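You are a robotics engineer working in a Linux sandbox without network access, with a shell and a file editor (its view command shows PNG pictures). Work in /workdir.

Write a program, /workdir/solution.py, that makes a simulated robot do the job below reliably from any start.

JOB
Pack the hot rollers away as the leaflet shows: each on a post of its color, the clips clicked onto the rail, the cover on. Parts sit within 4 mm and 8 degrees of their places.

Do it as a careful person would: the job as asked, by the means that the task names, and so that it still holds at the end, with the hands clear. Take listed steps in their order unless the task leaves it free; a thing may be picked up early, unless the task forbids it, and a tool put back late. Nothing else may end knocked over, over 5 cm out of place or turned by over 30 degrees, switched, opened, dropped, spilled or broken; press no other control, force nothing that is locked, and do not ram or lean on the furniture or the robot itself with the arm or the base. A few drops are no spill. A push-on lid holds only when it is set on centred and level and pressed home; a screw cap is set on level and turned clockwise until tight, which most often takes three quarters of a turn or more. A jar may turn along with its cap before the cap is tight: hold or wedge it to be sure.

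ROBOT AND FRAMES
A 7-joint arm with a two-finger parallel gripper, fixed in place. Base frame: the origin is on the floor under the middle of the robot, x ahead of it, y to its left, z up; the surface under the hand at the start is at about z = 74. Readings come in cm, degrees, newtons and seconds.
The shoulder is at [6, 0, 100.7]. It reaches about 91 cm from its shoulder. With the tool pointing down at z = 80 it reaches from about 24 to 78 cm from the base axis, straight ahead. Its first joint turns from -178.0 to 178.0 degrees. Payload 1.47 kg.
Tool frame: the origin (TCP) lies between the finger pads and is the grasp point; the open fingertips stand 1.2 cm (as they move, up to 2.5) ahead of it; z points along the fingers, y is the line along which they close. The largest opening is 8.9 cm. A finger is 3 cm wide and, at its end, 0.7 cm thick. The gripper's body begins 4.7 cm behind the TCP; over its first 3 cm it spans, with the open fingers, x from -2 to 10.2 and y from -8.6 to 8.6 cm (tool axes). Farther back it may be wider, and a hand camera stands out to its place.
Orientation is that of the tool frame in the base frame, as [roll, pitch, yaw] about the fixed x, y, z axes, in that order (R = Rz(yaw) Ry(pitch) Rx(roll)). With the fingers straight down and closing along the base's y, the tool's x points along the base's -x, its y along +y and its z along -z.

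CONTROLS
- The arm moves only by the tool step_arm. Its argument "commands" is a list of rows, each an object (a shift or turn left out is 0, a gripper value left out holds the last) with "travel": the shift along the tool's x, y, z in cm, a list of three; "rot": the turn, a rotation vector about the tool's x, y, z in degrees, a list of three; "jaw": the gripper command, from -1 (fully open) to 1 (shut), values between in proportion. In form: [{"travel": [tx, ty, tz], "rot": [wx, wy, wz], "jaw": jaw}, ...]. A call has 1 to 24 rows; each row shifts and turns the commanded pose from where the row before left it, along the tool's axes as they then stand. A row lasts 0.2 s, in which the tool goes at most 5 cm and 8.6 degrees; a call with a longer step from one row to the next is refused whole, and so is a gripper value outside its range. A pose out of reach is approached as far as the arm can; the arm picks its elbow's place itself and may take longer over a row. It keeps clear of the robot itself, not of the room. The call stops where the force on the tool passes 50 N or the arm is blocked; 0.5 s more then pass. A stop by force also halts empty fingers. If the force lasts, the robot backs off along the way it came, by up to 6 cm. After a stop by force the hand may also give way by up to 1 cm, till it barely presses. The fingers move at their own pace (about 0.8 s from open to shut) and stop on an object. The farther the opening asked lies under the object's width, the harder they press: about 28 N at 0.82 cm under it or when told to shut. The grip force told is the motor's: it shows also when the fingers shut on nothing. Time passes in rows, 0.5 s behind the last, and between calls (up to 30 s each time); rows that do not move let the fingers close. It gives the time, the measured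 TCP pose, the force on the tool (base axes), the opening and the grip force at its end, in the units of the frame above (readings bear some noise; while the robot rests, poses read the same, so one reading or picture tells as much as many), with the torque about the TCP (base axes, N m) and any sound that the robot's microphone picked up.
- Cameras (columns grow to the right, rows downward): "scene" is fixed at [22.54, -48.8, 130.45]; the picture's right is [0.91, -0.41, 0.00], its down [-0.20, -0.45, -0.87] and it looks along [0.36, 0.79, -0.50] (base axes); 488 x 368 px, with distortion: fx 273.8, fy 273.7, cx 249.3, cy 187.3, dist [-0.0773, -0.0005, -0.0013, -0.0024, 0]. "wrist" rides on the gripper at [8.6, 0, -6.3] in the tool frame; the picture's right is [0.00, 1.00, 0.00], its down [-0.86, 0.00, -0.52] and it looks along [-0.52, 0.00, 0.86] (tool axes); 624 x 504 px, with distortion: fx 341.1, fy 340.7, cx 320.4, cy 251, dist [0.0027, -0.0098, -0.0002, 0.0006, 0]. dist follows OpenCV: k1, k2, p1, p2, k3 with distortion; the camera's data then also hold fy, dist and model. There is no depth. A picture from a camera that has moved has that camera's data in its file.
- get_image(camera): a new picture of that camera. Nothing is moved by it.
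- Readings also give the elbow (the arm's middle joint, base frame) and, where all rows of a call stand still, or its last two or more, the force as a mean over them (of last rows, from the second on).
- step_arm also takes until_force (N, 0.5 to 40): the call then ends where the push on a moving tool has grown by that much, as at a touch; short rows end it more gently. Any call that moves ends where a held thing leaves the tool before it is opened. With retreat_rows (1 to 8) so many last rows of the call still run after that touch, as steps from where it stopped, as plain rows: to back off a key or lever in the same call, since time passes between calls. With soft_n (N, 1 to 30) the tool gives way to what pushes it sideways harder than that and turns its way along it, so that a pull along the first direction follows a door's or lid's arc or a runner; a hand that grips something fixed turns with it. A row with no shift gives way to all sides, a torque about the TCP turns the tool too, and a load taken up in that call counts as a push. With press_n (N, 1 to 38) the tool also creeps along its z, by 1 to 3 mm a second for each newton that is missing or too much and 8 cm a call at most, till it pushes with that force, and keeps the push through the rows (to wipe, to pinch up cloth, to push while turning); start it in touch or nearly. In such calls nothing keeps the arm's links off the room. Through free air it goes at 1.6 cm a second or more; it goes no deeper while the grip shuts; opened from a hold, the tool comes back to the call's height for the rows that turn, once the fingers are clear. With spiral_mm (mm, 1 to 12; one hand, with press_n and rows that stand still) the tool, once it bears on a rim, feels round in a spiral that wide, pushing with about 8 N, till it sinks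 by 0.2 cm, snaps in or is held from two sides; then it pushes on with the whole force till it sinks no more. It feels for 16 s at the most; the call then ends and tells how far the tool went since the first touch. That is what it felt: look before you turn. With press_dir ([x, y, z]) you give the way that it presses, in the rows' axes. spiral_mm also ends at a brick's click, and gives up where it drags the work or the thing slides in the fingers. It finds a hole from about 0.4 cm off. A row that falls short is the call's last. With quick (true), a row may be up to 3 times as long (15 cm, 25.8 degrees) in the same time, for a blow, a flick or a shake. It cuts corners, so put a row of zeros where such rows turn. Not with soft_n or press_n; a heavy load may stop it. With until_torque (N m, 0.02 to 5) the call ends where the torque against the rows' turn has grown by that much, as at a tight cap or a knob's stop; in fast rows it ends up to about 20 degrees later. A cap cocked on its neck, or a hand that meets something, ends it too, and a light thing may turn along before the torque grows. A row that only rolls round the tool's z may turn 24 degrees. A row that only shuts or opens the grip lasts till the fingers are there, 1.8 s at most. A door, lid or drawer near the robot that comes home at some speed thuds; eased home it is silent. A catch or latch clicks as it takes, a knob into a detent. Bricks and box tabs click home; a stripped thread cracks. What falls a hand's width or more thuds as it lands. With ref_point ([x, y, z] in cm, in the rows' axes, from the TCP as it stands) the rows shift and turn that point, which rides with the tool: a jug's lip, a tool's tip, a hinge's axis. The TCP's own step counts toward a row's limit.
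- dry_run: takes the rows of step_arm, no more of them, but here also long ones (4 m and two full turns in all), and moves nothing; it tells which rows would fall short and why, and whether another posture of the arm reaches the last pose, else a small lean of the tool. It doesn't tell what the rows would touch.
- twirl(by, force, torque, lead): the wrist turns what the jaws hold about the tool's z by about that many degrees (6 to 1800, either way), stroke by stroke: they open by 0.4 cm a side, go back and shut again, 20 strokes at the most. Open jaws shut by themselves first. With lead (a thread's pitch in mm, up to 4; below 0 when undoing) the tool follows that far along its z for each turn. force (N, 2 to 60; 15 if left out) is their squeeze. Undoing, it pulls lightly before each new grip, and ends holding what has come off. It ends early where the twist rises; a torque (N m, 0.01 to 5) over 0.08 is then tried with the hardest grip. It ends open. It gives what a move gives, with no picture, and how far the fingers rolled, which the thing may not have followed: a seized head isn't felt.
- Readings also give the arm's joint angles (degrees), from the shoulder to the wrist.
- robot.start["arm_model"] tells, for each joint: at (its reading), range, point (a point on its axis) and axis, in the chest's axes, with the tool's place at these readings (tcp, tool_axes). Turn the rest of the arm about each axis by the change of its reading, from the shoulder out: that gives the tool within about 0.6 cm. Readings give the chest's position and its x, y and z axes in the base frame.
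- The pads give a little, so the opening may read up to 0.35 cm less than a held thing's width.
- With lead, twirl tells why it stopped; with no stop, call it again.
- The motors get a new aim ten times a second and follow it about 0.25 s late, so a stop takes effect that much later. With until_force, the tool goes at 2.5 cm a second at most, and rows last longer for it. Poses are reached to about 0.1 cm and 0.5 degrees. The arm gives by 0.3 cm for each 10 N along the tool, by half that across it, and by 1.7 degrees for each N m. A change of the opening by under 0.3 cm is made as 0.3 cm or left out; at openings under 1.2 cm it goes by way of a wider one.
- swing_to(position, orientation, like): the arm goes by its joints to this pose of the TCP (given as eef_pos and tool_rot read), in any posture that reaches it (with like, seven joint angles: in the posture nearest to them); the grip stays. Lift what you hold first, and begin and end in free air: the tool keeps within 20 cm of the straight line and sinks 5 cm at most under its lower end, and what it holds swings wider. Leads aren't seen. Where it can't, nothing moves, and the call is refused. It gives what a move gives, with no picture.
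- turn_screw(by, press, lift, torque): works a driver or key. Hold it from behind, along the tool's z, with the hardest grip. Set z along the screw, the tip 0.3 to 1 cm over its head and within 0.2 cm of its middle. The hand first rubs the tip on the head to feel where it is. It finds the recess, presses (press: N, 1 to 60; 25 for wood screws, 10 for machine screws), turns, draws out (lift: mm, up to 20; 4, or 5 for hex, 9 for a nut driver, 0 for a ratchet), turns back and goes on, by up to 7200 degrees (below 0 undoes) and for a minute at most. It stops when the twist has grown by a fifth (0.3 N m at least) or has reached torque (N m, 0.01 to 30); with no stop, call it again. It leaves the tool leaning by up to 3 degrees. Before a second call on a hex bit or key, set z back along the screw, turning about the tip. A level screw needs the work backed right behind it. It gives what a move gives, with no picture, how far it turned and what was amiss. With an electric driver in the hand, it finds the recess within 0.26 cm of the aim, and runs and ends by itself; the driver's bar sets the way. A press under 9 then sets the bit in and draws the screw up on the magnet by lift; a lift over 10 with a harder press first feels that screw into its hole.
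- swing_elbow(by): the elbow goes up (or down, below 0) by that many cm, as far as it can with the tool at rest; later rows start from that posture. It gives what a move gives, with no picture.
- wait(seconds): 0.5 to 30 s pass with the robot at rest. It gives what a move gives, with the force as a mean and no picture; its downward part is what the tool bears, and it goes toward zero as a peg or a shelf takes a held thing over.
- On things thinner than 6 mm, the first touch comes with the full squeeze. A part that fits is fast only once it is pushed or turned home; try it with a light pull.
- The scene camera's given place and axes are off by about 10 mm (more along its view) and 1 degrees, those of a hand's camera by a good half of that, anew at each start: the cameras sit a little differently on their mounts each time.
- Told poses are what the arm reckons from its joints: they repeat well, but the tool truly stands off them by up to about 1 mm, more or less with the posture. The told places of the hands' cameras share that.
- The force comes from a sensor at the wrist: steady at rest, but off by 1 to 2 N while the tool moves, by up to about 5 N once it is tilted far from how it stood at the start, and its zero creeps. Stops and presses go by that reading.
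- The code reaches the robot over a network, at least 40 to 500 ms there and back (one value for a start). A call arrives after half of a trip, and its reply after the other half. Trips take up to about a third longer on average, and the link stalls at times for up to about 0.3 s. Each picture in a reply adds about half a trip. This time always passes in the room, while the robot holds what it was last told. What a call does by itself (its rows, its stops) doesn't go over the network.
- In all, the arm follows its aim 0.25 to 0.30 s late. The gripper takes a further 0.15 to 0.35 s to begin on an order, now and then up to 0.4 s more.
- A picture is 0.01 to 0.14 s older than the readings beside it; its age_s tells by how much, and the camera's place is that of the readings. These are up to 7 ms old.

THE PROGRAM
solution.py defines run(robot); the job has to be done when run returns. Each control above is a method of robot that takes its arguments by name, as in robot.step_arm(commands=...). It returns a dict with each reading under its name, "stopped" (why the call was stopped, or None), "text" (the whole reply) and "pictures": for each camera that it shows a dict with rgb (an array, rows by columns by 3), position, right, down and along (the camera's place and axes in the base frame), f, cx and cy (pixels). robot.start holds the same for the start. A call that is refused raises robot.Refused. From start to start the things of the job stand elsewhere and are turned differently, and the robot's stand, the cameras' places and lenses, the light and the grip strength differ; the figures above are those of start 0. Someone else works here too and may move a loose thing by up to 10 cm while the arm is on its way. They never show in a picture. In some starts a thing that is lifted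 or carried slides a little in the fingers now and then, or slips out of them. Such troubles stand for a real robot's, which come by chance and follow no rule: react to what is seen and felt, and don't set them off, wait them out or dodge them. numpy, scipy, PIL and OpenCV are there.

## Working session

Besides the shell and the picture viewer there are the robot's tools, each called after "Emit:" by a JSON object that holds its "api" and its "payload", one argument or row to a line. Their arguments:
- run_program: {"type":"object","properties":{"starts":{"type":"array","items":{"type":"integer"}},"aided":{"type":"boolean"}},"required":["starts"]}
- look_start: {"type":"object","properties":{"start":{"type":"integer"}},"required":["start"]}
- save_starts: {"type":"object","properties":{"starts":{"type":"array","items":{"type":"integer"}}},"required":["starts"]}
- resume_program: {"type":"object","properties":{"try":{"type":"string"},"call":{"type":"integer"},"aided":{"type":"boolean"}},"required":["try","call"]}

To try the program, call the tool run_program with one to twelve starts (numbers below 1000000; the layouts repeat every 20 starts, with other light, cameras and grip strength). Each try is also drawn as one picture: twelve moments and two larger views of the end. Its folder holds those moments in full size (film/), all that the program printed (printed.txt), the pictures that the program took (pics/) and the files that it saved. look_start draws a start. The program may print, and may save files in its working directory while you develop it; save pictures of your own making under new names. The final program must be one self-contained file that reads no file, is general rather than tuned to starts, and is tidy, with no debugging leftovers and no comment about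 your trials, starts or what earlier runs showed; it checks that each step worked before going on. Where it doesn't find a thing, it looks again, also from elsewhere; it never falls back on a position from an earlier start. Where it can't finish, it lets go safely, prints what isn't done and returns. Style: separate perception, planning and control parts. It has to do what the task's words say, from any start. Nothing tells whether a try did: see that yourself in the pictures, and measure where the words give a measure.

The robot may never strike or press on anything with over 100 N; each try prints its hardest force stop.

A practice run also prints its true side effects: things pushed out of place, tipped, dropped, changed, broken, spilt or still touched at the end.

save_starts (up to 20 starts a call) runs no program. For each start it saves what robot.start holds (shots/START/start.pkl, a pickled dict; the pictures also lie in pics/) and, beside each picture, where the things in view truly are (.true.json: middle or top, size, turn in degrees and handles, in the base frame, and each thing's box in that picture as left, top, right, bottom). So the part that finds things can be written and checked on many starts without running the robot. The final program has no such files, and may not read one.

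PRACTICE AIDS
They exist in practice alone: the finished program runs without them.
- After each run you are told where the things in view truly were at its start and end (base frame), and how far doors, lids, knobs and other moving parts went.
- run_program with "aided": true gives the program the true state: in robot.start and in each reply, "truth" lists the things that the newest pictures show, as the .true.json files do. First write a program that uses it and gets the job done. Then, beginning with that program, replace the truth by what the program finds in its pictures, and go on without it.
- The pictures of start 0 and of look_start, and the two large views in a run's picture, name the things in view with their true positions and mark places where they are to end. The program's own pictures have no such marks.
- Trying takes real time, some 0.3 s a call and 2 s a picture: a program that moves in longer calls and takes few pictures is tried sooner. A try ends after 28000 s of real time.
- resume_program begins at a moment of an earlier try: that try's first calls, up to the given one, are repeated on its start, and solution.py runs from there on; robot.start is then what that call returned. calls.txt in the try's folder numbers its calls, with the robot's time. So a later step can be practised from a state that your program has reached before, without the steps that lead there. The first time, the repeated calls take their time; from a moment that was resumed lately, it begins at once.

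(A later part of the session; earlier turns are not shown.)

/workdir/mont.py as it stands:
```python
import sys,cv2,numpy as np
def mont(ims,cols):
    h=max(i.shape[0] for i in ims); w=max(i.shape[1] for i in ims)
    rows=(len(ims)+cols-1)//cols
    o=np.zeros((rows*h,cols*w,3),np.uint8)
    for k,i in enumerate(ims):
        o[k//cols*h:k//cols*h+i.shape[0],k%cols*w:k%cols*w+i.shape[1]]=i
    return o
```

```bash
cd /workdir; cat dev/src/41_kin.py dev/src/42_plan.py
```

```text
# ======================================================================================
# Planning
# ======================================================================================

class Kinematics:
    """The arm's joints, worked out with the elbow kept straight up."""

    FREE = [0, 1, 3, 4, 5, 6]

    def __init__(self, start):
        model = start["arm_model"]
        chest = Pose(np.transpose(start["chest axes"]), start["chest position"])
        self.zero = np.array(model["at"], float)
        self.limits = np.array(model["range"], float)
        self.axes = unit(np.array(model["axis"]) @ chest.R.T)
        self.points = chest(model["point"])
        u, _, v = np.linalg.svd(np.transpose(model["tool_axes"]))
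        self.tool = chest @ Pose(u @ v, model["tcp"])
        self.shoulder = self.points[0]

    def _chain(self, joints):
        """Tool rotations and positions, joint axes and joint points for rows of angles."""
        R, p = np.tile(np.eye(3), (len(joints), 1, 1)), np.zeros((len(joints), 3))
        axes, points = [], []
        for axis, point, q in zip(self.axes, self.points, np.radians(joints - self.zero).T):
            axes.append(R @ axis)
            points.append(R @ point + p)
            K = np.cross(np.eye(3), axis)
            R = R @ (np.eye(3) + np.sin(q)[:, None, None] * K
                     + (1 - np.cos(q))[:, None, None] * (K @ K))
            p = points[-1] - R @ point
        return R @ self.tool.R, R @ self.tool.p + p, np.stack(axes, 1), np.stack(points, 1)

    def poses(self, joints):
        R, p, _, _ = self._chain(np.atleast_2d(joints))
        return [Pose(*pair) for pair in zip(R, p)]

    def forearm(self, joints):
        """Points along the wrist and the near half of the forearm."""
        points = self._chain(np.atleast_2d(joints))[3]
        elbow, wrist, flange = points[:, 3], points[:, 5], points[:, 6]
        return np.stack([wrist, (wrist + flange) / 2, 0.8 * wrist + 0.2 * elbow,
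                         0.6 * wrist + 0.4 * elbow], 1)

    def _guess(self, R, p):
        """Joint angles that come near each pose, from the arm's plane alone."""
        wrist = p - 24.7 * R[:, :, 2] - self.shoulder
        joints = np.zeros((len(p), 7))
        joints[:, 0] = np.degrees(np.arctan2(wrist[:, 1], wrist[:, 0]))
        reach = np.linalg.norm(wrist[:, :2], axis=1)
        joints[:, 1] = np.interp(reach, [25, 45, 65, 72], [-20, 10, 50, 70])
        joints[:, 3] = np.interp(reach, [25, 45, 65, 72], [155, 120, 65, 35])
        axes = self._chain(joints)[2]
        along, hinge, tool_z = axes[:, 4], axes[:, 5], R[:, :, 2]
        wanted = unit(np.cross(along, tool_z))
        joints[:, 4] = np.degrees(np.arctan2((np.cross(hinge, wanted) * along).sum(1),
                                             (hinge * wanted).sum(1)))
        joints[:, 5] = np.degrees(np.arccos(np.clip((along * tool_z).sum(1), -1, 1)))
        near = self._chain(joints)[0]
        joints[:, 6] = np.degrees(np.arctan2((R[:, :, 0] * near[:, :, 1]).sum(1),
                                             (R[:, :, 0] * near[:, :, 0]).sum(1)))
        return joints

    def solve(self, poses, seeds=None):
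        """Joint angles for each pose, and whether the arm holds that pose comfortably."""
        R, p = np.array([pose.R for pose in poses]), np.array([pose.p for pose in poses])
        joints = self._guess(R, p) if seeds is None else np.array(seeds, float)
        for _ in range(25):
            now_R, now_p, axes, points = self._chain(joints)
            spin = Rotation.from_matrix(R @ now_R.transpose(0, 2, 1)).as_rotvec()
            error = np.hstack([p - now_p, 25 * spin])
            if np.abs(error).max() < 0.01:
                break
            J = np.concatenate([np.cross(axes, now_p[:, None] - points), 25 * axes], 2)[:, self.FREE]
            step = np.linalg.solve(J @ J.transpose(0, 2, 1) + np.eye(6), J @ error[:, :, None])[:, :, 0]
            largest = np.abs(step).max(1, keepdims=True)
            joints[:, self.FREE] += np.degrees(step * np.minimum(1, 0.4 / (largest + 1e-9)))
        if seeds is None:
            joints[:, 6] = (joints[:, 6] + 180) % 360 - 180
        room = np.minimum(joints - self.limits[:, 0], self.limits[:, 1] - joints).min(1)
        good = (np.abs(error).max(1) < 0.05) & (room > 6) & (joints[:, 3] > 20)
        return joints, good & (joints[:, 5] > 8) & (np.abs(joints[:, 4]) < 125)


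@dataclass
class Stop:
    """A tool pose with the joint angles that reach it."""
    pose: Pose
    joints: np.ndarray


@dataclass
class Load:
    """A part in the hand; `hold` is its pose in the tool's frame."""
    kind: Kind
    grip: Grip
    hold: Pose


@dataclass
class Pick:
    grip: Grip
    offset: Pose  # the tool's pose in the part's frame
    hover: Stop
    opening: float
    cost: float


@dataclass
class Place:
    pose: Pose    # where the part goes
    seat: int     # number of the seat, or None for a spot on the board
    hover: Stop
    cost: float


SEAT, STAND, LAY = range(3)
LIFT = 7.5          # height of the hand's straight way down to a loose part, and up again
RELEASE_PLAY = 0.6  # how much wider than a part the fingers open to let it go
STEEPEST = 61       # the tool's greatest tilt


def tilt_of(pose):
    return np.degrees(np.arccos(np.clip(-pose.R[2, 2], -1, 1)))


def effort(joints, start):
    """A cost for the way from one set of joint angles to others."""
    return np.abs(joints - start) @ [1, 1, 0.3, 1, 0.7, 0.7, 0.3] / 100


class Planner:
    """Chooses views, grips, places and the ways between them so that nothing is touched."""

    def __init__(self, kinematics, scene):
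        self.kinematics, self.scene = kinematics, scene

    # ---- clearance ----

    @staticmethod
    def slack(poses, opening, solids, load=None, thin=1):
        """Room to spare round the hand and its load at each pose, up to about 2 cm."""
        hand = Hand.at(opening)
        points, margins = hand.points[::thin], hand.margins[::thin]
        if load:
            points = np.vstack([points, load.hold(load.kind.skin)])
            margins = np.concatenate([margins, np.full(len(load.kind.skin), 0.1)])
        distance = distance_to(solids, np.vstack([pose(points) for pose in poses]), 2.6)
        return (distance.reshape(len(poses), -1) - margins).min(1)

    def arm_clear(self, joints):
        points = self.kinematics.forearm(joints).reshape(-1, 3)
        return distance_to(self.scene.solids()[:3], points, 9).min() > 8

    def column_clear(self, pose, height, opening, solids, load=None):
        """Whether the hand can come straight down to a pose."""
        above = [pose.shifted(share * height * Z) for share in (0.15, 0.35, 0.65, 1)]
        return all(self.slack(poses, opening, solids, load).min() > 0 for poses in ([pose], above))

    def columns_in_reach(self, poses, height):
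        """For each pose that can be reached straight from above: its number and the stop there."""
        numbers = [i for i, pose in enumerate(poses) if tilt_of(pose) < STEEPEST]
        if not numbers:
            return []
        low, good = self.kinematics.solve([poses[i].shifted(-0.5 * Z) for i in numbers])
        hovers = [poses[i].shifted(height * Z) for i in numbers]
        high, still_good = self.kinematics.solve(hovers, low)
        good &= still_good & (np.abs(high - low).max(1) < 50)
        return [(numbers[i], Stop(hovers[i], high[i])) for i in np.flatnonzero(good)]

    def strain(self, stop):
        """A cost for postures near the end of the arm's reach or with the wrist straight."""
        return (max(0, 40 - stop.joints[3]) + max(0, 25 - stop.joints[5])) / 25

    # ---- ways ----

    def route(self, start, end, opening, load):
        """Stops between which the arm can swing freely, ending at `end`; None if there are none."""
        solids = self.scene.airspace()
        at_ends = self.slack([start.pose, end.pose], opening, solids, load, thin=2)

        def leg_clear(a, b):
            count = int(np.abs(b.joints - a.joints) @ [1, 1, 1, 0.8, 0.4, 0.4, 0.25] / 2) + 3
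            joints = np.linspace(a.joints, b.joints, count)
            poses = self.kinematics.poses(joints)
            needed = np.full(count, 1.2)
            for stop, slack in zip((start, end), at_ends):
                away = np.array([np.linalg.norm(pose.p - stop.pose.p) for pose in poses])
                needed = np.minimum(needed, slack - 0.15 + 0.2 * away)
            return self.arm_clear(joints) and (self.slack(poses, opening, solids, load, thin=2) > needed).all()

        def raised(stop, height):
            if height == 0:
                return stop
            inward = unit((self.kinematics.shoulder - stop.pose.p) * [1, 1, 0])
            for pull in (0, 0.4, 1.0):
                pose = stop.pose.shifted(height * (Z + pull * inward))
                joints, good = self.kinematics.solve([pose], [stop.joints * [1, 1, 0, 1, 1, 1, 1]])
                if good[0] and leg_clear(stop, Stop(pose, joints[0])):
                    return Stop(pose, joints[0])

        heights = (0, 4, 10, 20)
        up, down = (lru_cache(None)(lambda height, stop=stop: raised(stop, height)) for stop in (start, end))
        for first, last in sorted(itertools.product(heights, heights), key=sum):
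            a, b = up(first), down(last)
            if a and b and leg_clear(a, b):
                return [stop for stop, used in ((a, first), (b, last)) if used] + [end]

    def hops(self, start, end):
        """A swing cut into parts so short that the arm takes each of them directly."""
        count = int(np.max(np.abs(end.joints - start.joints) / [55, 40, 60, 50, 50, 45, 175])) + 1
        joints = np.linspace(start.joints, end.joints, count + 1)[1:-1]
        return [*map(Stop, self.kinematics.poses(joints) if count > 1 else [], joints), end]

    def lookout(self, bearing, joints):
        """A drawn-in pose, high over the table, from which the camera looks out along a bearing."""
        position = self.kinematics.shoulder * [1, 1, 0] + 29 * heading(bearing) + (BOARD_HEIGHT + 36) * Z
        poses = [Pose(axes_from(-Z, heading(bearing + side)), position) for side in (165, -165)]
        stops = map(Stop, poses, self.kinematics.solve(poses)[0])
        return min(stops, key=lambda stop: effort(stop.joints, joints))

    def views(self, target, distance, camera, earlier, joints, opening, load=None, facing=None):
        """Stops from which the camera sees the target, best first, unlike the earlier views."""
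        sides = [Z] + [np.cos(np.radians(tilt)) * Z + np.sin(np.radians(tilt)) * heading(a)
                       for tilt in (20, 32, 45) for a in range(0, 360, 30)]
        rolls = np.arange(0, 360, 30) if facing is None else facing + np.array([-25, 0, 25])
        probes = target + np.array([0.8 * Z, *ring(1.5, 4)]) + 0.3 * Z
        screens = [(solid, pose) for solid, pose in self.scene.screens()
                   if np.linalg.norm(pose.p - target) > 0.5 or solid is HEATER]
        poses, costs = [], []
        for side in sides:
            eye = target + distance * side
            cost = (4 * hidden_by(screens, eye, probes).mean() + abs(angle(side, Z) - 27) / 40
                    + sum(max(0, 42 - angle(side, picture.camera.p - target)) for picture in earlier) / 12)
            for roll in rolls:
                pose = Pose(axes_from(-side, heading(roll)) @ turn(X, -8), eye) @ camera.inverse()
                if tilt_of(pose) < 52:
                    poses.append(pose)
                    costs.append(cost + tilt_of(pose) / 100)
        solved, good = self.kinematics.solve(poses)
        costs = np.array(costs) + 0.6 * effort(solved, joints)
        for i in sorted(np.flatnonzero(good), key=costs.__getitem__):
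            if self.slack([poses[i]], opening, self.scene.airspace(), load, thin=2)[0] > 1.5 \
                    and self.arm_clear(solved[i]):
                yield Stop(poses[i], solved[i])

    # ---- taking and placing ----

    def transfer(self, thing, joints, aims=(SEAT, STAND, LAY)):
        """The best way to take a thing so that it can then be brought to the earliest of the aims."""
        kind = thing.kind
        offsets = [(grip, Pose(twin) @ grip.pose) for grip in kind.grips for twin in kind.twins]
        poses = [thing.pose @ offset for _, offset in offsets]
        options = {}
        for i, hover in self.columns_in_reach(poses, LIFT):
            grip, offset = offsets[i]
            cost = grip.cost + tilt_of(poses[i]) / 60 + self.strain(hover) + 0.3 * effort(hover.joints, joints)
            options.setdefault(id(grip), []).append(Pick(grip, offset, hover, 0, cost))
        options = sorted((sorted(picks, key=lambda pick: pick.cost) for picks in options.values()),
                         key=lambda picks: picks[0].cost)
        clear_pick = lru_cache(None)(lambda number: self._first_clear(thing, options[number]))
        for aim in aims:
            best, least = None, np.inf
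            for number, picks in enumerate(options):
                grip = picks[0].grip
                if picks[0].cost + 0.3 > least:
                    break
                load = Load(kind, grip, grip.pose.inverse())
                if not self._attitudes(load, aim) or not (pick := clear_pick(number)):
                    continue
                place = self.place(load, aim, pick.hover.joints, thing)
                if place and pick.cost + place.cost < least:
                    best, least = pick, pick.cost + place.cost
                    if aim != SEAT:
                        break
            if best:
                return best, aim

    def _first_clear(self, thing, picks):
        others = self.scene.solids(without=thing)
        for play, penalty in ((2.0, 0), (1.4, 0.2), (0.7, 0.7)):
            for pick in picks:
                pose, opening = thing.pose @ pick.offset, min(pick.grip.width + play, 8.9)
                if self.slack([pose], pick.grip.width, others[:1])[0] > 0 \
                        and self.column_clear(pose, LIFT, opening, [*others, (thing.kind.body, thing.pose)]) \
                        and self.arm_clear(pick.hover.joints):
                    return Pick(pick.grip, pick.offset, pick.hover, opening, pick.cost + penalty)

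    @staticmethod
    def _attitudes(load, aim):
        """The rotations of a held part that serve an aim and leave the tool pointing down."""
        kind = load.kind
        if aim == SEAT:
            attitudes = kind.twins if load.grip.seats else []
        else:
            attitudes = list(kind.rests[aim == LAY])
        if aim == STAND and kind is not COVER:
            # Let go while it leans a little, a part settles on its foot.
            ways = [(rest, rest @ load.hold.R[2]) for rest in attitudes]
            attitudes += [turn(np.cross(way, -Z), 9) @ rest for rest, way in ways if angle(way, -Z) > 25]
        return [R for R in attitudes if angle(R @ load.hold.R[2], -Z) < STEEPEST]

    def free_spots(self, kind, without):
        """Roomy places on the board within easy reach, with a cost for each."""
        size = np.abs(kind.body.corners[:, :2]).max()
        inset = 3 + size / 2
        spots = self.scene.bench(grid(np.arange(inset - 38.8, 38.8 - inset, 2), np.arange(inset - 20, 14, 2), [0]))
        room = distance_to(self.scene.solids(without)[1:], spots + Z, size + 9) - size
        reach = np.linalg.norm((spots - self.kinematics.shoulder)[:, :2], axis=1)
        costs = ((9 - room) / 5 + (np.abs(reach - 49) / 17) ** 2
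                 + np.linalg.norm(spots - self.scene.heater.p, axis=1) / 60)
        chosen = []
        for i in sorted(np.flatnonzero(room > 1), key=costs.__getitem__):
            if len(chosen) < 6 and all(np.linalg.norm(spots[i] - spot) > 6 for spot, _ in chosen):
                chosen.append((spots[i], costs[i]))
        return chosen

    def place(self, load, aim, joints, without=None):
        """The best place for a load: a free seat, or a spot to stand or lay it on."""
        kind, scene = load.kind, self.scene
        attitudes = self._attitudes(load, aim)
        if aim == SEAT:
            goals = [(scene.heater @ kind.seats[seat] @ Pose(R), seat, 0.02 * seat)
                     for seat in scene.free_seats(kind) for R in attitudes]
        else:
            goals = [(Pose(turn(Z, yaw) @ R, spot - (kind.body.corners @ R[2]).min() * Z), None,
                      cost + 3 * (1 - np.abs(R[2]).max()) ** 0.5)
                     for spot, cost in self.free_spots(kind, without)
                     for R in attitudes for yaw in range(0, 360, 20)]
        height = kind.hover if aim == SEAT else LIFT
        tools = [pose @ load.hold.inverse() for pose, _, _ in goals]
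        places = [Place(goals[i][0], goals[i][1], hover, goals[i][2] + tilt_of(tools[i]) / 60
                        + self.strain(hover) + 0.3 * effort(hover.joints, joints))
                  for i, hover in self.columns_in_reach(tools, height)]
        solids = scene.solids(without)
        tried = 0
        for place in sorted(places, key=lambda place: place.cost)[:150]:
            tool = place.pose @ load.hold.inverse()
            if not (self.column_clear(tool, height, load.grip.width + RELEASE_PLAY, solids)
                    and self.arm_clear(place.hover.joints)):
                continue
            if aim != SEAT and distance_to(solids[1:], place.pose(kind.skin)).min() < 1:
                continue
            tried += 1
            if aim != LAY or tried > 8 or self._leads_on(Thing(kind, place.pose), place.hover.joints, without):
                return place

    def _leads_on(self, thing, joints, without):
        """Whether a thing that is laid down so could be stood up from there."""
        scene = copy.copy(self.scene)
        scene.loose = [other for other in scene.loose if other is not without] + [thing]
        return Planner(self.kinematics, scene).transfer(thing, joints, (SEAT, STAND)) is not None
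```

```bash
cd /workdir; cat dev/src/50_control.py dev/src/60_job.py
```

```text
# ======================================================================================
# Control
# ======================================================================================

class Mishap(Exception):
    """A step did not work; the job may go on after another look."""


class Arm:
    """Moves the arm and the fingers, and keeps the latest readings."""

    def __init__(self, robot):
        self.robot = robot
        self.sounds = ""
        self._read(robot.start)

    def _read(self, reply):
        rotation = Rotation.from_euler("xyz", reply["tool_rot"], degrees=True)
        self.pose = Pose(rotation.as_matrix(), reply["eef_pos"])
        self.joints = np.array(reply["joint angles"], float)
        self.opening = reply["width"]
        self.sounds += str(reply.get("heard") or "")
        return not reply.get("stopped") and not any("out of reach" in key for key in reply)

    def _call(self, control, **arguments):
        try:
            return self._read(control(**arguments))
        except self.robot.Refused as refusal:
            raise Mishap(f"a move was refused: {refusal}") from refusal

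    @property
    def stop(self):
        return Stop(self.pose, self.joints)

    def swing(self, stop):
        angles = Rotation.from_matrix(stop.pose.R).as_euler("xyz", degrees=True)
        if not self._call(self.robot.swing_to, position=stop.pose.p.tolist(),
                          orientation=angles.tolist(), like=stop.joints.tolist()):
            raise Mishap("a swing was cut short")

    def slide(self, target, step=3.0, force=None):
        """Goes in a straight line, `step` cm a row. False if a touch or anything else ends it."""
        distance, degrees = self.pose.gap_to(target)
        count = int(max(distance / step, degrees / 6)) + 1
        poses = [self.pose.toward(target, i / count) for i in range(count + 1)]
        rows = [{"travel": a.local(b.p).tolist(), "rot": a.rotation_to(b).tolist()}
                for a, b in zip(poses, poses[1:])]
        guard = {"until_force": force} if force else {}
        return all(self._call(self.robot.step_arm, commands=rows[i:i + 24], **guard)
                   for i in range(0, count, 24))

    def rise(self, height):
        return self.slide(self.pose.shifted(height * Z), step=1.5)

    def lower(self, target, force, beyond):
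        """Goes down to a pose and up to `beyond` past it, slowly at the end, till it touches.

        Gives the height over the pose at which it came to rest.
        """
        if self.pose.p[2] < target.p[2] + 0.8 or self.slide(target.shifted(0.6 * Z), 0.35, force):
            self.slide(target.shifted(-beyond * Z), 0.1, force)
        return self.pose.p[2] - target.p[2]

    def open_to(self, opening):
        if abs(opening - self.opening) > 0.15:
            self._call(self.robot.step_arm, commands=[{"jaw": max(-1.0, 1 - 2 * float(opening) / 8.9)}])

    def close(self):
        self._call(self.robot.step_arm, commands=[{"jaw": 1.0}])

    def shoot(self, camera):
        return self.robot.get_image(camera=camera)["pictures"][camera]


# ======================================================================================
# The job
# ======================================================================================

class Unfinished(Exception):
    """The job cannot be finished."""


SURVEY_TARGETS = [(30, -9), (31, 10), (3, -15), (-33, 0)]
TABLE_LOW, TABLE_HIGH = np.array([-58.0, -26.0]), np.array([62.0, 30.0])


class Job:
    def __init__(self, robot):
        self.start = robot.start
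        self.arm = Arm(robot)
        self.planner = Planner(Kinematics(robot.start), None)
        self.told_camera = self.arm.pose.inverse() @ Picture(robot.start["pictures"]["wrist"]).told
        self.mount = Pose()
        self.scene = None
        self.load = None

    def run(self):
        self.find_heater()
        self.survey()
        for _ in range(4):
            for kind in LEAFLET_ORDER[:-1]:
                self.pack(kind)
            self.check_packed()
            if not any(map(self.scene.free_seats, LEAFLET_ORDER[:-1])):
                return self.pack(COVER)
        raise Unfinished("parts do not stay in their places")

    def missing(self):
        counts = [(kind, len(self.scene.free_seats(kind)) if self.scene else len(kind.seats))
                  for kind in LEAFLET_ORDER]
        return ", ".join(f"{count} x {kind.name}" for kind, count in counts if count)

    # ---- moving and looking ----

    def travel(self, stop):
        route = self.planner.route(self.arm.stop, stop, self.arm.opening, self.load)
        if route is None:
            raise Mishap("no free way")
        self.follow(route)

    def follow(self, route):
        for waypoint in route:
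            for hop in self.planner.hops(self.arm.stop, waypoint):
                self.arm.swing(hop)
                self.check_hold()

    def check_hold(self):
        if self.load and self.arm.opening < self.load.grip.width - 0.9:
            name, self.load = self.load.kind.name, None
            raise Mishap(f"the {name} has slipped out")

    def look(self, past_load=False):
        hand = [(Hand.at(self.arm.opening).front, self.arm.pose)]
        if past_load and self.load:
            hand.append((self.load.kind.mark, self.arm.pose @ self.load.hold))
        return Picture(self.arm.shoot("wrist"), self.mount, hand)

    def look_around(self, target, distance, count, facings=None):
        """Pictures of a point from different sides."""
        if not self.load:
            self.arm.open_to(8.9)
        pictures = []
        for facing in facings or [None] * count:
            stops = itertools.chain.from_iterable(
                self.planner.views(target, distance + more, self.told_camera @ self.mount, pictures,
                                   self.arm.joints, self.arm.opening, self.load, facing)
                for more in (0, 6, 14, 24))
            for stop in itertools.islice(stops, 5):
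                if route := self.planner.route(self.arm.stop, stop, self.arm.opening, self.load):
                    self.follow(route)
                    pictures.append(self.look(past_load=True))
                    break
        if not pictures:
            raise Mishap("no place to look from")
        return pictures

    # ---- finding things ----

    def find_heater(self):
        """Finds the heater, and with its help the true place of the hand's camera."""
        shoulder = self.planner.kinematics.shoulder
        score, guess = max((spot_heater(Picture(shot)) for shot in self.start["pictures"].values()),
                           key=lambda found: found[0])
        aim = (guess if score > 0.7 else self.arm.pose).p - shoulder
        bearing = np.degrees(np.arctan2(aim[1], aim[0]))
        self.arm.rise(max(0.0, BOARD_HEIGHT + 34 - self.arm.pose.p[2]))
        for side in (0, 35, -35, 70, -70, 105, -105):
            self.follow([self.planner.lookout(np.clip(bearing + side, -110, 110), self.arm.joints)])
            picture = self.look()
            score, guess = spot_heater(picture)
            if score < 0.7:
                continue
            guess = fit_heater(Scene(guess), [picture], reaches=(6, 4, 3, 2)).pose
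            self.scene = self.planner.scene = Scene(guess)
            facing = np.degrees(np.arctan2(guess.R[1, 0], guess.R[0, 0]))
            pictures = self.look_around(guess((0, 1, DECK)), 27, 5, [facing + a for a in (0, 70, 140, 210, 290)])
            if found := calibrate(pictures):
                self.mount, heater = found
                self.scene = self.planner.scene = Scene(heater)
                return
            self.follow(self.planner.route(self.arm.stop, self.planner.lookout(bearing, self.arm.joints),
                                           self.arm.opening, None) or [])
        raise Unfinished("the heater was not found")

    def update_heater(self, pictures):
        """Corrects the heater's pose; searches for it anew if it is not where it was."""
        fit = fit_heater(self.scene, pictures)
        if not heater_found(fit):
            guesses = [guess for score, guess in map(spot_heater, pictures) if score > 0.5]
            fits = [fit_heater(self.scene, pictures, Pose(guess.R, (*guess.p[:2], self.scene.heater.p[2])),
                               reaches=(16, 10, 6, 3, 2)) for guess in guesses]
            fit = max([fit, *fits], key=lambda fit: fit.score * (fit.count >= 40))
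        if heater_found(fit):
            self.scene.heater = Pose(axes_from(Z, fit.pose.R[:, 0]), (*fit.pose.p[:2], self.scene.bench.p[2]))
        return heater_found(fit)

    def view_heater(self):
        pictures = self.look_around(self.scene.heater((0, -1.5, DECK + 2)), 25, 3)
        if not self.update_heater(pictures):
            raise Mishap("the heater is not to be seen")
        return pictures

    def survey(self, distance=32, wide=False):
        """Looks over the whole bench and lists the loose things."""
        pictures = self.view_heater()
        for x, y in SURVEY_TARGETS + [(50, 0), (-20, -14)] * wide:
            pictures += self.look_around(self.scene.bench((x, y, 2)), distance, 2 + wide)
        self.scene.loose = []
        scan(self.scene, pictures, TABLE_LOW, TABLE_HIGH)
        self.scene.surveyed = any(thing.kind is COVER for thing in self.scene.loose)

    def inspect(self, thing):
        """Measures a thing and its neighbours from close by. None if it is not there."""
        scene, kind = self.scene, thing.kind
        pictures = self.look_around(thing.pose.p, 22, 3)
        fit = locate(kind, thing.pose, pictures, scene.screens(without=thing))
        if convincing(kind, fit):
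            thing.pose = fit.pose
        else:
            scene.loose.remove(thing)
        place = scene.bench.local(thing.pose.p)[:2]
        scan(scene, pictures, np.maximum(place - 13, TABLE_LOW), np.minimum(place + 13, TABLE_HIGH))
        return pictures if thing in scene.loose else None

    def is_seated(self, kind, seat, pictures):
        """Whether the pictures show a part in its seat."""
        scene = self.scene
        pose = scene.heater @ scene.packed[kind, seat]
        screens = [(solid, other) for solid, other in scene.screens() if np.linalg.norm(other.p - pose.p) > 0.01]
        fit = fit_edges([(kind.hue, kind.mark)], pose, pictures, screens, (0.15, 0.15, 0.15, 2, 2, 2))
        return (convincing(kind, fit) and np.linalg.norm(fit.pose.p - pose.p) < 0.3
                and attitude_gap(kind, fit.pose, pose) < 6)

    def check_packed(self, entries=None):
        """Looks at packed parts from several sides; those that are not seated count as loose again."""
        doubtful, pictures = list(entries or self.scene.packed), []
        for _ in range(2):
            pictures = self.view_heater()
            doubtful = [entry for entry in doubtful if not self.is_seated(*entry, pictures)]
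            if not doubtful:
                return True
        for entry in doubtful:
            del self.scene.packed[entry]
        middle = self.scene.bench.local(self.scene.heater.p)[:2]
        scan(self.scene, pictures, middle - 16, middle + 16)
        return False

    # ---- handling ----

    def pack(self, kind):
        """Fills all seats of a kind."""
        searches = 0
        for _ in range(5 * len(kind.seats) + 10):
            if not self.scene.free_seats(kind):
                return
            try:
                things = [thing for thing in self.scene.loose if thing.kind is kind]
                if things:
                    self.advance(min(things, key=self.hardship))
                elif searches < 3:
                    self.survey(distance=(32, 27, 38)[searches], wide=searches > 0)
                    searches = searches + 1 if all(thing.kind is not kind for thing in self.scene.loose) else 0
                else:
                    raise Unfinished(f"no further {kind.name} was found")
            except Mishap as mishap:
                print(f"{kind.name}: {mishap}; looking again")
                self.let_go()
        if self.scene.free_seats(kind):
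            raise Unfinished(f"too many attempts at a {kind.name}")

    def hardship(self, thing):
        """Things that stand upright, in the clear and near the hand are taken first."""
        room = distance_to(self.scene.solids(without=thing)[1:], thing.pose.p[None], 8)[0]
        return (2 * thing.setbacks + 3 * (thing.pose.R[2, 2] < 0.9) - room / 4
                + np.linalg.norm(thing.pose.p - self.arm.pose.p) / 50)

    def advance(self, thing):
        """Brings a thing to its seat, or at least to where it can be taken better."""
        pictures = self.inspect(thing)
        if pictures is None:
            return
        thing.setbacks += 1
        if plan := self.planner.transfer(thing, self.arm.joints):
            self.pick(thing, plan[0], pictures)
            return self.put(plan[1])
        rivals = [other for other in self.scene.loose if other.kind is thing.kind]
        if min(other.setbacks for other in rivals) > 0:
            self.make_room(thing)

    def make_room(self, thing):
        """Moves the nearest neighbour that can be taken to a free spot."""
        gaps = [(np.linalg.norm(other.pose.p - thing.pose.p), other) for other in self.scene.loose
                if other is not thing]
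        for gap, other in sorted(gaps, key=lambda entry: entry[0]):
            if gap < 16 and (pictures := self.inspect(other)) \
                    and (plan := self.planner.transfer(other, self.arm.joints, (STAND, LAY))):
                self.pick(other, plan[0], pictures)
                return self.put(plan[1])
        raise Mishap("the hand cannot get at it")

    def pick(self, thing, pick, pictures):
        arm, kind = self.arm, thing.kind
        self.travel(pick.hover)
        arm.open_to(pick.opening)
        picture, screens = self.look(), self.scene.screens(without=thing)
        last_look = fit_part(kind, thing.pose, [picture], screens)
        shift = np.linalg.norm(np.diff(picture.project(np.array([thing.pose.p, last_look.pose.p])), axis=0))
        if last_look.count >= 25 and (last_look.score < 0.35 or shift > 5):
            raise Mishap("it is no longer where it was")
        thing.pose = fit_part(kind, thing.pose, [*pictures, picture], screens, reaches=(3, 2)).pose
        grasp = thing.pose @ pick.offset
        if not arm.slide(grasp, step=0.5, force=6):
            raise Mishap("the fingers met something on the way down")
        arm.close()
        if abs(arm.opening - pick.grip.width) > 0.45:
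            width = arm.opening
            arm.open_to(pick.opening)
            raise Mishap(f"the fingers closed to {width:.1f} cm")
        self.scene.loose.remove(thing)
        self.load = Load(kind, pick.grip, pick.grip.pose.inverse())
        arm.slide(grasp.shifted(LIFT * Z), step=1.5)
        self.check_hold()

    def put(self, aim):
        """Brings the load to the aim, or to the next best if that cannot be done."""
        for aim in range(aim, LAY + 1):
            shifts = [np.zeros(3)] * 2 + self.load.kind.retries if aim == SEAT else [np.zeros(3)]
            for shift in shifts:
                place = self.line_up(aim)
                if place is None:
                    break
                if aim != SEAT:
                    return self.set_down(place)
                if self.insert(place, shift):
                    return
        raise Mishap("there is no place to put it")

    def line_up(self, aim):
        """Hovers over the best place, having seen how the load sits and where the heater is."""
        arm, load = self.arm, self.load
        for _ in range(4):
            place = self.planner.place(load, aim, arm.joints)
            if place is None:
                return None
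            self.travel(place.hover)
            planned = place.pose @ load.hold.inverse()
            fit = fit_held(load.kind, load.hold, arm.pose, picture := self.look())
            if fit.score > 0.35:
                load.hold = fit.pose
            if aim == SEAT:
                before = self.scene.heater
                picture.hand.append((load.kind.mark, arm.pose @ load.hold))
                if not self.update_heater([picture]) and load.kind is not COVER:
                    self.view_heater()
                place.pose = self.scene.heater @ before.inverse() @ place.pose
            distance, degrees = planned.gap_to(place.pose @ load.hold.inverse())
            if distance < 0.35 and degrees < 4 and arm.pose.gap_to(place.hover.pose)[0] < 1:
                break
        return place

    def insert(self, place, shift):
        """Lowers the load into a seat and lets go there. False if it does not go in."""
        arm, kind = self.arm, self.load.kind
        target = (place.pose @ self.load.hold.inverse()).shifted(self.scene.heater.R @ shift)
        hover = target.shifted(kind.hover * Z)
        arm.slide(target.shifted((kind.hover - 1) * Z))
        arm.sounds = ""
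        height = arm.lower(target, force=6, beyond=0.8)
        self.check_hold()
        if kind.clicks and height < 0.5:
            for force in (12, 24, 36):
                if "snap" not in arm.sounds and "click" not in arm.sounds:
                    height = arm.lower(target, force, beyond=1.7)
            home = "snap" in arm.sounds or "click" in arm.sounds
        else:
            home = height < 0.28
        if not home:
            arm.slide(hover, step=1.0)
            self.check_hold()
            return False
        self.release()
        arm.slide(hover, step=1.0)
        self.scene.packed[kind, place.seat] = self.scene.heater.inverse() @ place.pose
        if kind is COVER or not self.is_seated(kind, place.seat, [self.look()]):
            self.check_packed([(kind, place.seat)])
        return True

    def set_down(self, place):
        arm, kind = self.arm, self.load.kind
        target = place.pose @ self.load.hold.inverse()
        height = arm.lower(target, force=4, beyond=0.6)
        self.check_hold()
        self.release()
        arm.slide(target.shifted(LIFT * Z), step=1.0)
        upright = align(place.pose.R[:, 2], Z) if place.pose.R[2, 2] > 0.9 else np.eye(3)
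        self.scene.loose.append(Thing(kind, Pose(upright @ place.pose.R, place.pose.p + max(height, 0) * Z)))

    def release(self):
        self.load = None
        self.arm.open_to(self.arm.opening + RELEASE_PLAY)

    def let_go(self):
        """After a mishap: puts down what is held and takes the hand up out of the way."""
        try:
            if self.load:
                self.put(STAND)
        except Mishap:
            if self.load:
                self.arm.slide(self.arm.pose.shifted(-40 * Z), step=0.3, force=4)
                self.release()
        top = self.scene.bench.p[2] + 13 if self.scene else BOARD_HEIGHT + 30
        if self.arm.pose.p[2] < top:
            self.arm.rise(min(top - self.arm.pose.p[2], LIFT + 2))


def run(robot):
    job = Job(robot)
    try:
        job.run()
        print("The rollers and clips are packed and the cover is on.")
    except (Unfinished, Mishap) as reason:
        job.let_go()
        print(f"Stopped: {reason}. Not packed: {job.missing()}.")
```

```bash
cd /workdir; cat dev/dbg.py dev/lib.py dev/only_survey.py; ls runs/009_start0 runs/009_start0/d runs/009_start10 runs/009_start12 runs/009_start17; grep -v '^ *locate' runs/009_start0/log.txt | head -60
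```

```text
# ---- debug wrapper (development only) ----
import pickle as _pk, time as _tm, traceback as _tb, os as _os
np.set_printoptions(suppress=True, precision=2, linewidth=200)
_LOG = open('log.txt', 'w'); _S = dict(n=0, calls=0, truth=[], job=None, clock=0, t0=_tm.time(), rec=0)
_os.makedirs('d', exist_ok=True)
def _log(*a): print('[%d %.0fs]' % (_S['calls'], _S['clock']), *a, file=_LOG, flush=True)
_NAMES = {'purple roller': 'large purple roller', 'teal roller': 'medium teal roller', 'pink roller': 'small pink roller', 'clip': 'claw clip', 'cover': 'clear cover'}
def _desc(kind, pose, truth=None):
    p = pose((0, 0, -3.65)) if kind is COVER else pose.p
    s = '%s %s tilt%.0f' % (kind.name[:6], p, angle(pose.R[:, 2], Z))
    c = [t for t in (truth or _S['truth']) if t['name'] == _NAMES[kind.name]]
    if c:
        t = min(c, key=lambda t: np.linalg.norm(p - t['centre'])); s += ' err%s T%s' % (p - t['centre'], t['tilt'])
    return s
class _Robot:
    def __init__(s, r): s._r = r; s.start = r.start; s.Refused = r.Refused
    def __getattr__(s, name):
        f = getattr(s._r, name)
        def g(**k):
            _S['calls'] += 1
            try: r = f(**k)
            except s.Refused as e: _log('REFUSED', name, e); raise
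            if name == 'get_image':
                if 'truth' in r: _S['truth'] = r['truth']
                _S['n'] += 1; sh = r['pictures'][k['camera']]; sh['_n'] = _S['n']
                _pk.dump((dict(sh, rgb=cv2.imencode('.png', np.ascontiguousarray(sh['rgb']))[1]), r.get('truth')), open('d/p%03d.pkl' % _S['n'], 'wb'))
            else:
                _S['clock'] = r['clock']
                extra = {a: b for a, b in r.items() if a in ('heard', 'stops so far') or 'reach' in a}
                if name == 'step_arm' and (k.get('until_force') or 'jaw' in k['commands'][0]) or r['stopped'] or extra:
                    _log('   ', name, k.get('until_force', ''), np.array(r['eef_pos']), 'F', np.array(r['force']), 'w', r['width'], (r['stopped'] or '')[:60], extra or '')
                if name == 'swing_to':
                    dq = np.abs(np.array(r['joint angles']) - k['like'])
                    if dq.max() > 15: _log('    posture off', np.round(k['like']), np.round(r['joint angles']))
            return r
        return g
def _P(p): return (p.R, p.p)
def _snap(tag, pictures, **more):
    j = _S['job']; sc = j.scene; _S['rec'] += 1
    d = dict(tag=tag, pics=[(p.n, p.state) for p in pictures], mount=_P(j.mount), joints=j.arm.joints, tool=_P(j.arm.pose), opening=j.arm.opening, **more)
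    if sc: d.update(bench=_P(sc.bench), heater=_P(sc.heater), loose=[(t.kind.name, _P(t.pose)) for t in sc.loose], packed=[(k.name, n, _P(p)) for (k, n), p in sc.packed.items()])
    _pk.dump(d, open('d/r%03d_%s.pkl' % (_S['rec'], tag), 'wb')); return 'r%03d' % _S['rec']
def _wrap(owner, name, before=None, after=None):
    f = getattr(owner, name) if owner else globals()[name]
    def g(*a, **k):
        b = before(*a, **k) if before else None; t = _tm.process_time()
        r = f(*a, **k)
        if after: after(r, b, _tm.process_time() - t, *a, **k)
        return r
    setattr(owner, name, g) if owner else globals().__setitem__(name, g)
def _look(r, b, dt, j, past_load=False):
    r.n = _S['n']; r.truth = _S['truth']; r.state = (_P(j.arm.pose), j.arm.opening, (j.load.kind.name, _P(j.load.hold)) if j.load else None)
_wrap(Job, 'look', after=_look)
_wrap(None, 'calibrate', lambda ps: _snap('cal', ps), lambda r, b, dt, ps: _log(b, 'calibrate', r and (r[0].p, Pose().rotation_to(r[0]), r[1].p, np.degrees(np.arctan2(r[1].R[1, 0], r[1].R[0, 0])).round(2)), '%.1fs' % dt))
def _scan(r, b, dt, sc, ps, low, high):
    truth = [t for p in ps for t in p.truth]; new = [t for t in sc.loose if t not in b[1]]; gone = [t for t in b[1] if t not in sc.loose]
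    _log(b[0], 'scan %.1fs' % dt, 'loose', [sum(t.kind is k for t in sc.loose) for k in LEAFLET_ORDER], 'gone', [_desc(t.kind, t.pose) for t in gone])
    for t in new: _log('      new', _desc(t.kind, t.pose, truth))
_wrap(None, 'scan', lambda sc, ps, low, high: (_snap('scan', ps, low=low, high=high), list(sc.loose)), _scan)
_wrap(Job, 'inspect', after=lambda r, b, dt, j, t: _log('inspect', bool(r), _desc(t.kind, t.pose)))
def _transfer(r, b, dt, pl, t, joints, aims=None):
    if pl is _S['job'].planner: _log(b, 'transfer %.1fs' % dt, r and ('aim', r[1], 'w', r[0].grip.width, 'lean', round(angle(r[0].grip.pose.R[:, 2], -Z)), 'tilt', round(tilt_of(r[0].hover.pose)), 'open', r[0].opening, r[0].hover.joints.round()))
_wrap(Planner, 'transfer', lambda pl, t, *a, **k: pl is _S['job'].planner and _snap('plan', [], thing=pl.scene.loose.index(t)), _transfer)
def _held(r, b, dt, kind, hold, tool, pic):
    _log(b, 'held p%d %.2f n%d' % (pic.n, r.score, r.count), 'moved', r.pose.p - hold.p, hold.R @ hold.rotation_to(r.pose), _desc(kind, tool @ r.pose), '%.1fs' % dt)
_wrap(None, 'fit_held', lambda kind, hold, tool, pic: _snap('held', [pic], kind=kind.name, hold=_P(hold)), _held)
_wrap(None, 'fit_heater', after=lambda r, b, dt, sc, ps, *a, **k: _log('  heater p%d %.2f n%d' % (ps[-1].n, r.score, r.count), r.pose.p, np.degrees(np.arctan2(r.pose.R[1, 0], r.pose.R[0, 0])).round(2)))
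_fit_edges = fit_edges
def fit_edges(*a, **k):
    _S['fit'] = _fit_edges(*a, **k); return _S['fit']
_wrap(Job, 'is_seated', lambda j, k, s, ps: _snap('seated', ps, kind=k.name, seat=s), lambda r, b, dt, j, k, s, ps: _log(b, 'seated', r, s, '%.2f n%d' % (_S['fit'].score, _S['fit'].count), j.scene.heater.local(_S['fit'].pose.p) - k.seats[s].p, _desc(k, j.scene.heater @ k.seats[s])))
_wrap(None, 'locate', after=lambda r, b, dt, k, *a: _log('        locate', r and ('%.2f n%d' % (r.score, r.count), _desc(k, r.pose)), '%.1fs' % dt))
_wrap(Job, 'insert', lambda j, p, s: _log('insert seat', p.seat, 'shift', s, 'target', (p.pose @ j.load.hold.inverse()).p, 'tilt', round(tilt_of(p.hover.pose))), lambda r, b, dt, *a: _log('insert ->', r))
_wrap(Job, 'set_down', lambda j, p: _log('set down', _desc(j.load.kind, p.pose), 'target', (p.pose @ j.load.hold.inverse()).p, 'tilt', round(tilt_of(p.hover.pose))))
_wrap(Job, 'pick', lambda j, t, p, ps: _log(_snap('pick', ps, thing=j.scene.loose.index(t)), 'pick', (t.pose @ p.offset).p))
_wrap(Job, '__init__', lambda j, r: _S.update(job=j))
_wrap(Job, 'let_go', lambda j: _log('LET GO', _tb.format_exc().strip().split('\n')[-1]))
_run = run
def run(robot):
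    _pk.dump({k: v for k, v in robot.start.items()}, open('d/start.pkl', 'wb'))
    try: _run(_Robot(robot))
    finally: _log('end: pictures', _S['n'], 'real %.0fs' % (_tm.time() - _S['t0']), 'cpu %.0fs' % _tm.process_time())
import glob,pickle,time,sys,os,json
sys.path.insert(0,'/workdir')
from mont import mont
_src=''.join(open(f).read() for f in sorted(glob.glob('/workdir/dev/src/*.py')))
open('/tmp/_sol.py','w').write(_src)
exec(compile(_src,'/tmp/_sol.py','exec'))
np.set_printoptions(suppress=True,precision=2,linewidth=160)
def draw(pic,items,centre=None,half=60,zoom=4,gam=.7):
    im=(255*np.clip(pic.rgb/1.15,0,1)**gam).astype(np.uint8)[...,::-1]
    o=np.zeros(2)
    if centre is not None:
        o=np.round(pic.project(centre))-half; im=cv2.warpAffine(im,np.float32([[1,0,-o[0]],[0,1,-o[1]]]),(2*half,2*half))
    im=cv2.resize(im,None,fx=zoom,fy=zoom,interpolation=cv2.INTER_CUBIC)
    for solid,pose,inner in items:
        i,ol,_=solid.edges_seen(pose.local(pic.camera.p),inner); p=pose(solid.edge_point[i]); ok=pic.shows(p+.15*unit(pic.camera.p-p))
        for u,l in zip(pic.project(p)[ok],ol[ok]):
            u=np.round((u-o+.5)*zoom-.5).astype(int); cv2.circle(im,(int(u[0]),int(u[1])),1 if zoom>1 else 0,(0,255,0) if l else (0,255,255),-1)
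    return im
def _only(self):
    self.find_heater(); self.survey()
    for t in [t for t in self.scene.loose if t.kind in (CLIP, COVER)][:5]:
        if t in self.scene.loose and self.inspect(t): self.planner.transfer(t, self.arm.joints)
Job.run = _only
runs/009_start0:
calls.txt
d
film
film.png
log.txt
pics
printed.txt
solution.py

runs/009_start0/d:
p001.pkl
p002.pkl
p003.pkl
p004.pkl
p005.pkl
p006.pkl
p007.pkl
p008.pkl
p009.pkl
p010.pkl
p011.pkl
p012.pkl
p013.pkl
p014.pkl
p015.pkl
p016.pkl
p017.pkl
p018.pkl
p019.pkl
p020.pkl
p021.pkl
p022.pkl
p023.pkl
p024.pkl
p025.pkl
p026.pkl
p027.pkl
p028.pkl
p029.pkl
p030.pkl
p031.pkl
p032.pkl
r001_cal.pkl
r002_scan.pkl
r003_scan.pkl
r004_scan.pkl
r005_plan.pkl
r006_scan.pkl
r007_plan.pkl
r008_scan.pkl
r009_plan.pkl
r010_scan.pkl
r011_plan.pkl
start.pkl

runs/009_start10:
d
log.txt
pics
printed.txt
solution.py

runs/009_start12:
d
log.txt
pics
printed.txt
solution.py

runs/009_start17:
d
log.txt
pics
printed.txt
solution.py
[4 5s]   heater p1 0.98 n194 [54.37 36.43 74.9 ] -90.21
[16 28s] r001 calibrate (array([ 0.  , -0.3 , -0.13]), array([ 0.18, -0.22, -0.63]), array([54.16, 35.94, 74.95]), np.float64(-89.59)) 0.9s
[22 38s]   heater p9 0.99 n604 [54.14 35.96 74.94] -89.62
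[38 62s]         locate ('0.67 n171', 'cover [47.76 66.55 80.4 ] tilt0 err[ 0.56 -0.45  0.6 ] T0') 0.1s
[38 62s]         locate ('0.26 n288', 'cover [45.62 12.94 77.96] tilt0 err[ -1.58 -54.06  -1.84] T0') 0.1s
[38 62s]         locate ('0.24 n310', 'cover [45.34 13.11 77.81] tilt0 err[ -1.86 -53.89  -1.99] T0') 0.1s
[38 62s]         locate ('0.22 n342', 'cover [67.84  4.1  77.49] tilt0 err[ 20.64 -62.9   -2.31] T0') 0.1s
[38 62s]         locate ('0.16 n335', 'cover [46.34 10.   79.71] tilt0 err[ -0.86 -57.    -0.09] T0') 0.1s
[38 62s]         locate ('0.18 n343', 'cover [68.18  3.54 78.74] tilt0 err[ 20.98 -63.46  -1.06] T0') 0.1s
[38 62s]         locate ('0.86 n243', 'purple [44.79 11.47 77.99] tilt0 err[ 0.09 -0.13 -0.01] T0') 0.2s
[38 62s]         locate ('0.92 n265', 'purple [68.8   2.56 77.92] tilt0 err[ 0.1  -0.04 -0.08] T0') 0.1s
[38 62s]         locate ('0.87 n236', 'teal r [59.7  13.44 78.09] tilt0 err[-0.   -0.06  0.09] T0') 0.2s
[38 62s]         locate ('0.40 n263', 'teal r [59.33 -6.92 76.08] tilt63 err[-0.47 -0.32  0.68] T90') 0.1s
[38 62s]         locate ('0.48 n266', 'teal r [60.28 -6.36 75.93] tilt81 err[0.48 0.24 0.53] T90') 0.1s
[38 62s]         locate ('0.40 n241', 'teal r [60.98 -9.12 73.7 ] tilt33 err[ 1.18 -2.52 -1.7 ] T90') 0.1s
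[38 62s]         locate ('0.17 n279', 'teal r [59.4  -6.7  76.66] tilt83 err[-0.4  -0.1   1.26] T90') 0.1s
[38 62s]         locate ('0.17 n270', 'teal r [58.76 -3.45 76.59] tilt62 err[-1.04  3.15  1.19] T90') 0.1s
[38 62s]         locate ('0.16 n258', 'teal r [60.33 -9.06 76.25] tilt83 err[ 0.53 -2.46  0.85] T90') 0.1s
[38 62s]         locate ('0.23 n264', 'pink r [66.57 11.73 79.61] tilt59 err[-0.83 -0.57  1.61] T0') 0.2s
[38 62s]         locate ('0.33 n263', 'pink r [54.24 18.15 77.79] tilt24 err[ 1.14  0.35 -0.21] T0') 0.1s
[38 62s]         locate ('0.52 n260', 'pink r [34.34  8.99 77.8 ] tilt19 err[-0.56 -0.91 -0.2 ] T0') 0.1s
[38 62s]         locate ('0.20 n263', 'pink r [35.74 11.03 80.07] tilt55 err[0.84 1.13 2.07] T0') 0.1s
[38 62s]         locate ('0.35 n242', 'pink r [66.8  12.64 80.92] tilt58 err[-0.6   0.34  2.92] T0') 0.1s
[38 62s]         locate ('0.43 n246', 'pink r [67.36 12.38 76.1 ] tilt19 err[-0.04  0.08 -1.9 ] T0') 0.1s
[38 62s]         locate ('0.76 n710', 'clip [37.59 30.03 75.71] tilt91 err[ 0.09 -0.07 -0.09] T90') 0.6s
[38 62s]         locate ('0.76 n675', 'clip [49.19 -4.44 75.24] tilt91 err[ 0.09 -0.14 -0.16] T93') 0.4s
[38 62s]         locate ('0.64 n709', 'clip [33.5  33.23 75.61] tilt119 err[ 0.1  -0.07  0.01] T119') 0.4s
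[38 62s]         locate ('0.75 n650', 'clip [32.84 15.   75.13] tilt75 err[ 0.14 -0.1  -0.17] T75') 0.4s
[38 62s]         locate ('0.76 n728', 'clip [38.35 22.8  75.7 ] tilt89 err[ 0.15 -0.1  -0.1 ] T90') 0.5s
[38 62s]         locate ('0.69 n713', 'clip [49.09  0.93 75.77] tilt90 err[ 0.09 -0.07 -0.03] T90') 0.4s
[38 62s]         locate ('0.58 n491', 'clip [67.9  31.74 81.35] tilt56 err[ 6.2  26.84  5.55] T90') 0.4s
[38 62s]         locate ('0.68 n748', 'clip [61.77  4.87 75.68] tilt90 err[ 0.07 -0.03 -0.12] T90') 0.4s
[38 62s]         locate ('0.56 n407', 'clip [66.56 32.97 83.08] tilt114 err[ 4.86 28.07  7.28] T90') 0.3s
[38 62s]         locate ('0.38 n456', 'clip [67.94 41.59 79.26] tilt50 err[30.44 11.49  3.46] T90') 0.3s
[38 62s]         locate ('0.60 n316', 'clip [68.49 33.34 81.63] tilt68 err[ 6.79 28.44  5.83] T90') 0.2s
[38 62s]         locate ('0.41 n466', 'clip [37.19 31.37 75.39] tilt61 err[-0.31  1.27 -0.41] T90') 0.4s
[38 62s]         locate ('0.42 n505', 'clip [66.57 41.95 80.73] tilt81 err[29.07 11.85  4.93] T90') 0.3s
[38 62s] r002 scan 12.5s loose [2, 1, 0, 7, 1] gone []
[38 62s]       new cover [47.76 66.55 80.4 ] tilt0 err[ 0.56 -0.45  0.6 ] T0
[38 62s]       new purple [44.79 11.47 77.99] tilt0 err[ 0.09 -0.13 -0.01] T0
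[38 62s]       new purple [68.8   2.56 77.92] tilt0 err[ 0.1  -0.04 -0.08] T0
[38 62s]       new teal r [59.7  13.44 78.09] tilt0 err[-0.   -0.06  0.09] T0
[38 62s]       new clip [37.59 30.03 75.71] tilt91 err[ 0.09 -0.07 -0.09] T90
[38 62s]       new clip [49.19 -4.44 75.24] tilt91 err[ 0.09 -0.14 -0.16] T93
[38 62s]       new clip [33.5  33.23 75.61] tilt119 err[ 0.1  -0.07  0.01] T119
[38 62s]       new clip [32.84 15.   75.13] tilt75 err[ 0.14 -0.1  -0.17] T75
[38 62s]       new clip [38.35 22.8  75.7 ] tilt89 err[ 0.15 -0.1  -0.1 ] T90
[38 62s]       new clip [49.09  0.93 75.77] tilt90 err[ 0.09 -0.07 -0.03] T90
[38 62s]       new clip [61.77  4.87 75.68] tilt90 err[ 0.07 -0.03 -0.12] T90
[44 84s]         locate ('0.24 n256', 'cover [48.24 66.13 79.94] tilt0 err[ 1.04 -0.87  0.14] T0') 0.1s
[44 84s]         locate ('0.43 n255', 'cover [47.54 66.52 80.  ] tilt0 err[ 0.34 -0.48  0.2 ] T0') 0.1s
[44 84s]         locate ('0.24 n259', 'cover [48.31 66.63 79.34] tilt0 err[ 1.11 -0.37 -0.46] T0') 0.1s
[44 84s]         locate ('0.22 n256', 'cover [48.85 67.82 80.78] tilt0 err[1.65 0.82 0.98] T0') 0.1s
[44 84s]         locate ('0.11 n257', 'cover [45.77 64.57 79.45] tilt0 err[-1.43 -2.43 -0.35] T0') 0.1s
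[44 84s]         locate ('0.14 n257', 'cover [50.62 68.74 79.4 ] tilt0 err[ 3.42  1.74 -0.4 ] T0') 0.1s
[44 84s]         locate ('0.39 n257', 'cover [47.41 66.32 80.89] tilt0 err[ 0.21 -0.68  1.09] T0') 0.1s
[44 84s]         locate ('0.25 n220', 'purple [47.69 66.56 83.2 ] tilt59 err[ 2.99 54.96  5.2 ] T0') 0.1s
[44 84s]         locate ('0.08 n221', 'purple [46.49 64.72 84.06] tilt89 err[ 1.79 53.12  6.06] T0') 0.1s
[44 84s]         locate ('0.15 n221', 'purple [48.87 68.47 81.52] tilt45 err[ 4.17 56.87  3.52] T0') 0.1s
[44 84s]         locate ('0.11 n219', 'purple [45.59 67.56 80.59] tilt70 err[ 0.89 55.96  2.59] T0') 0.1s
```

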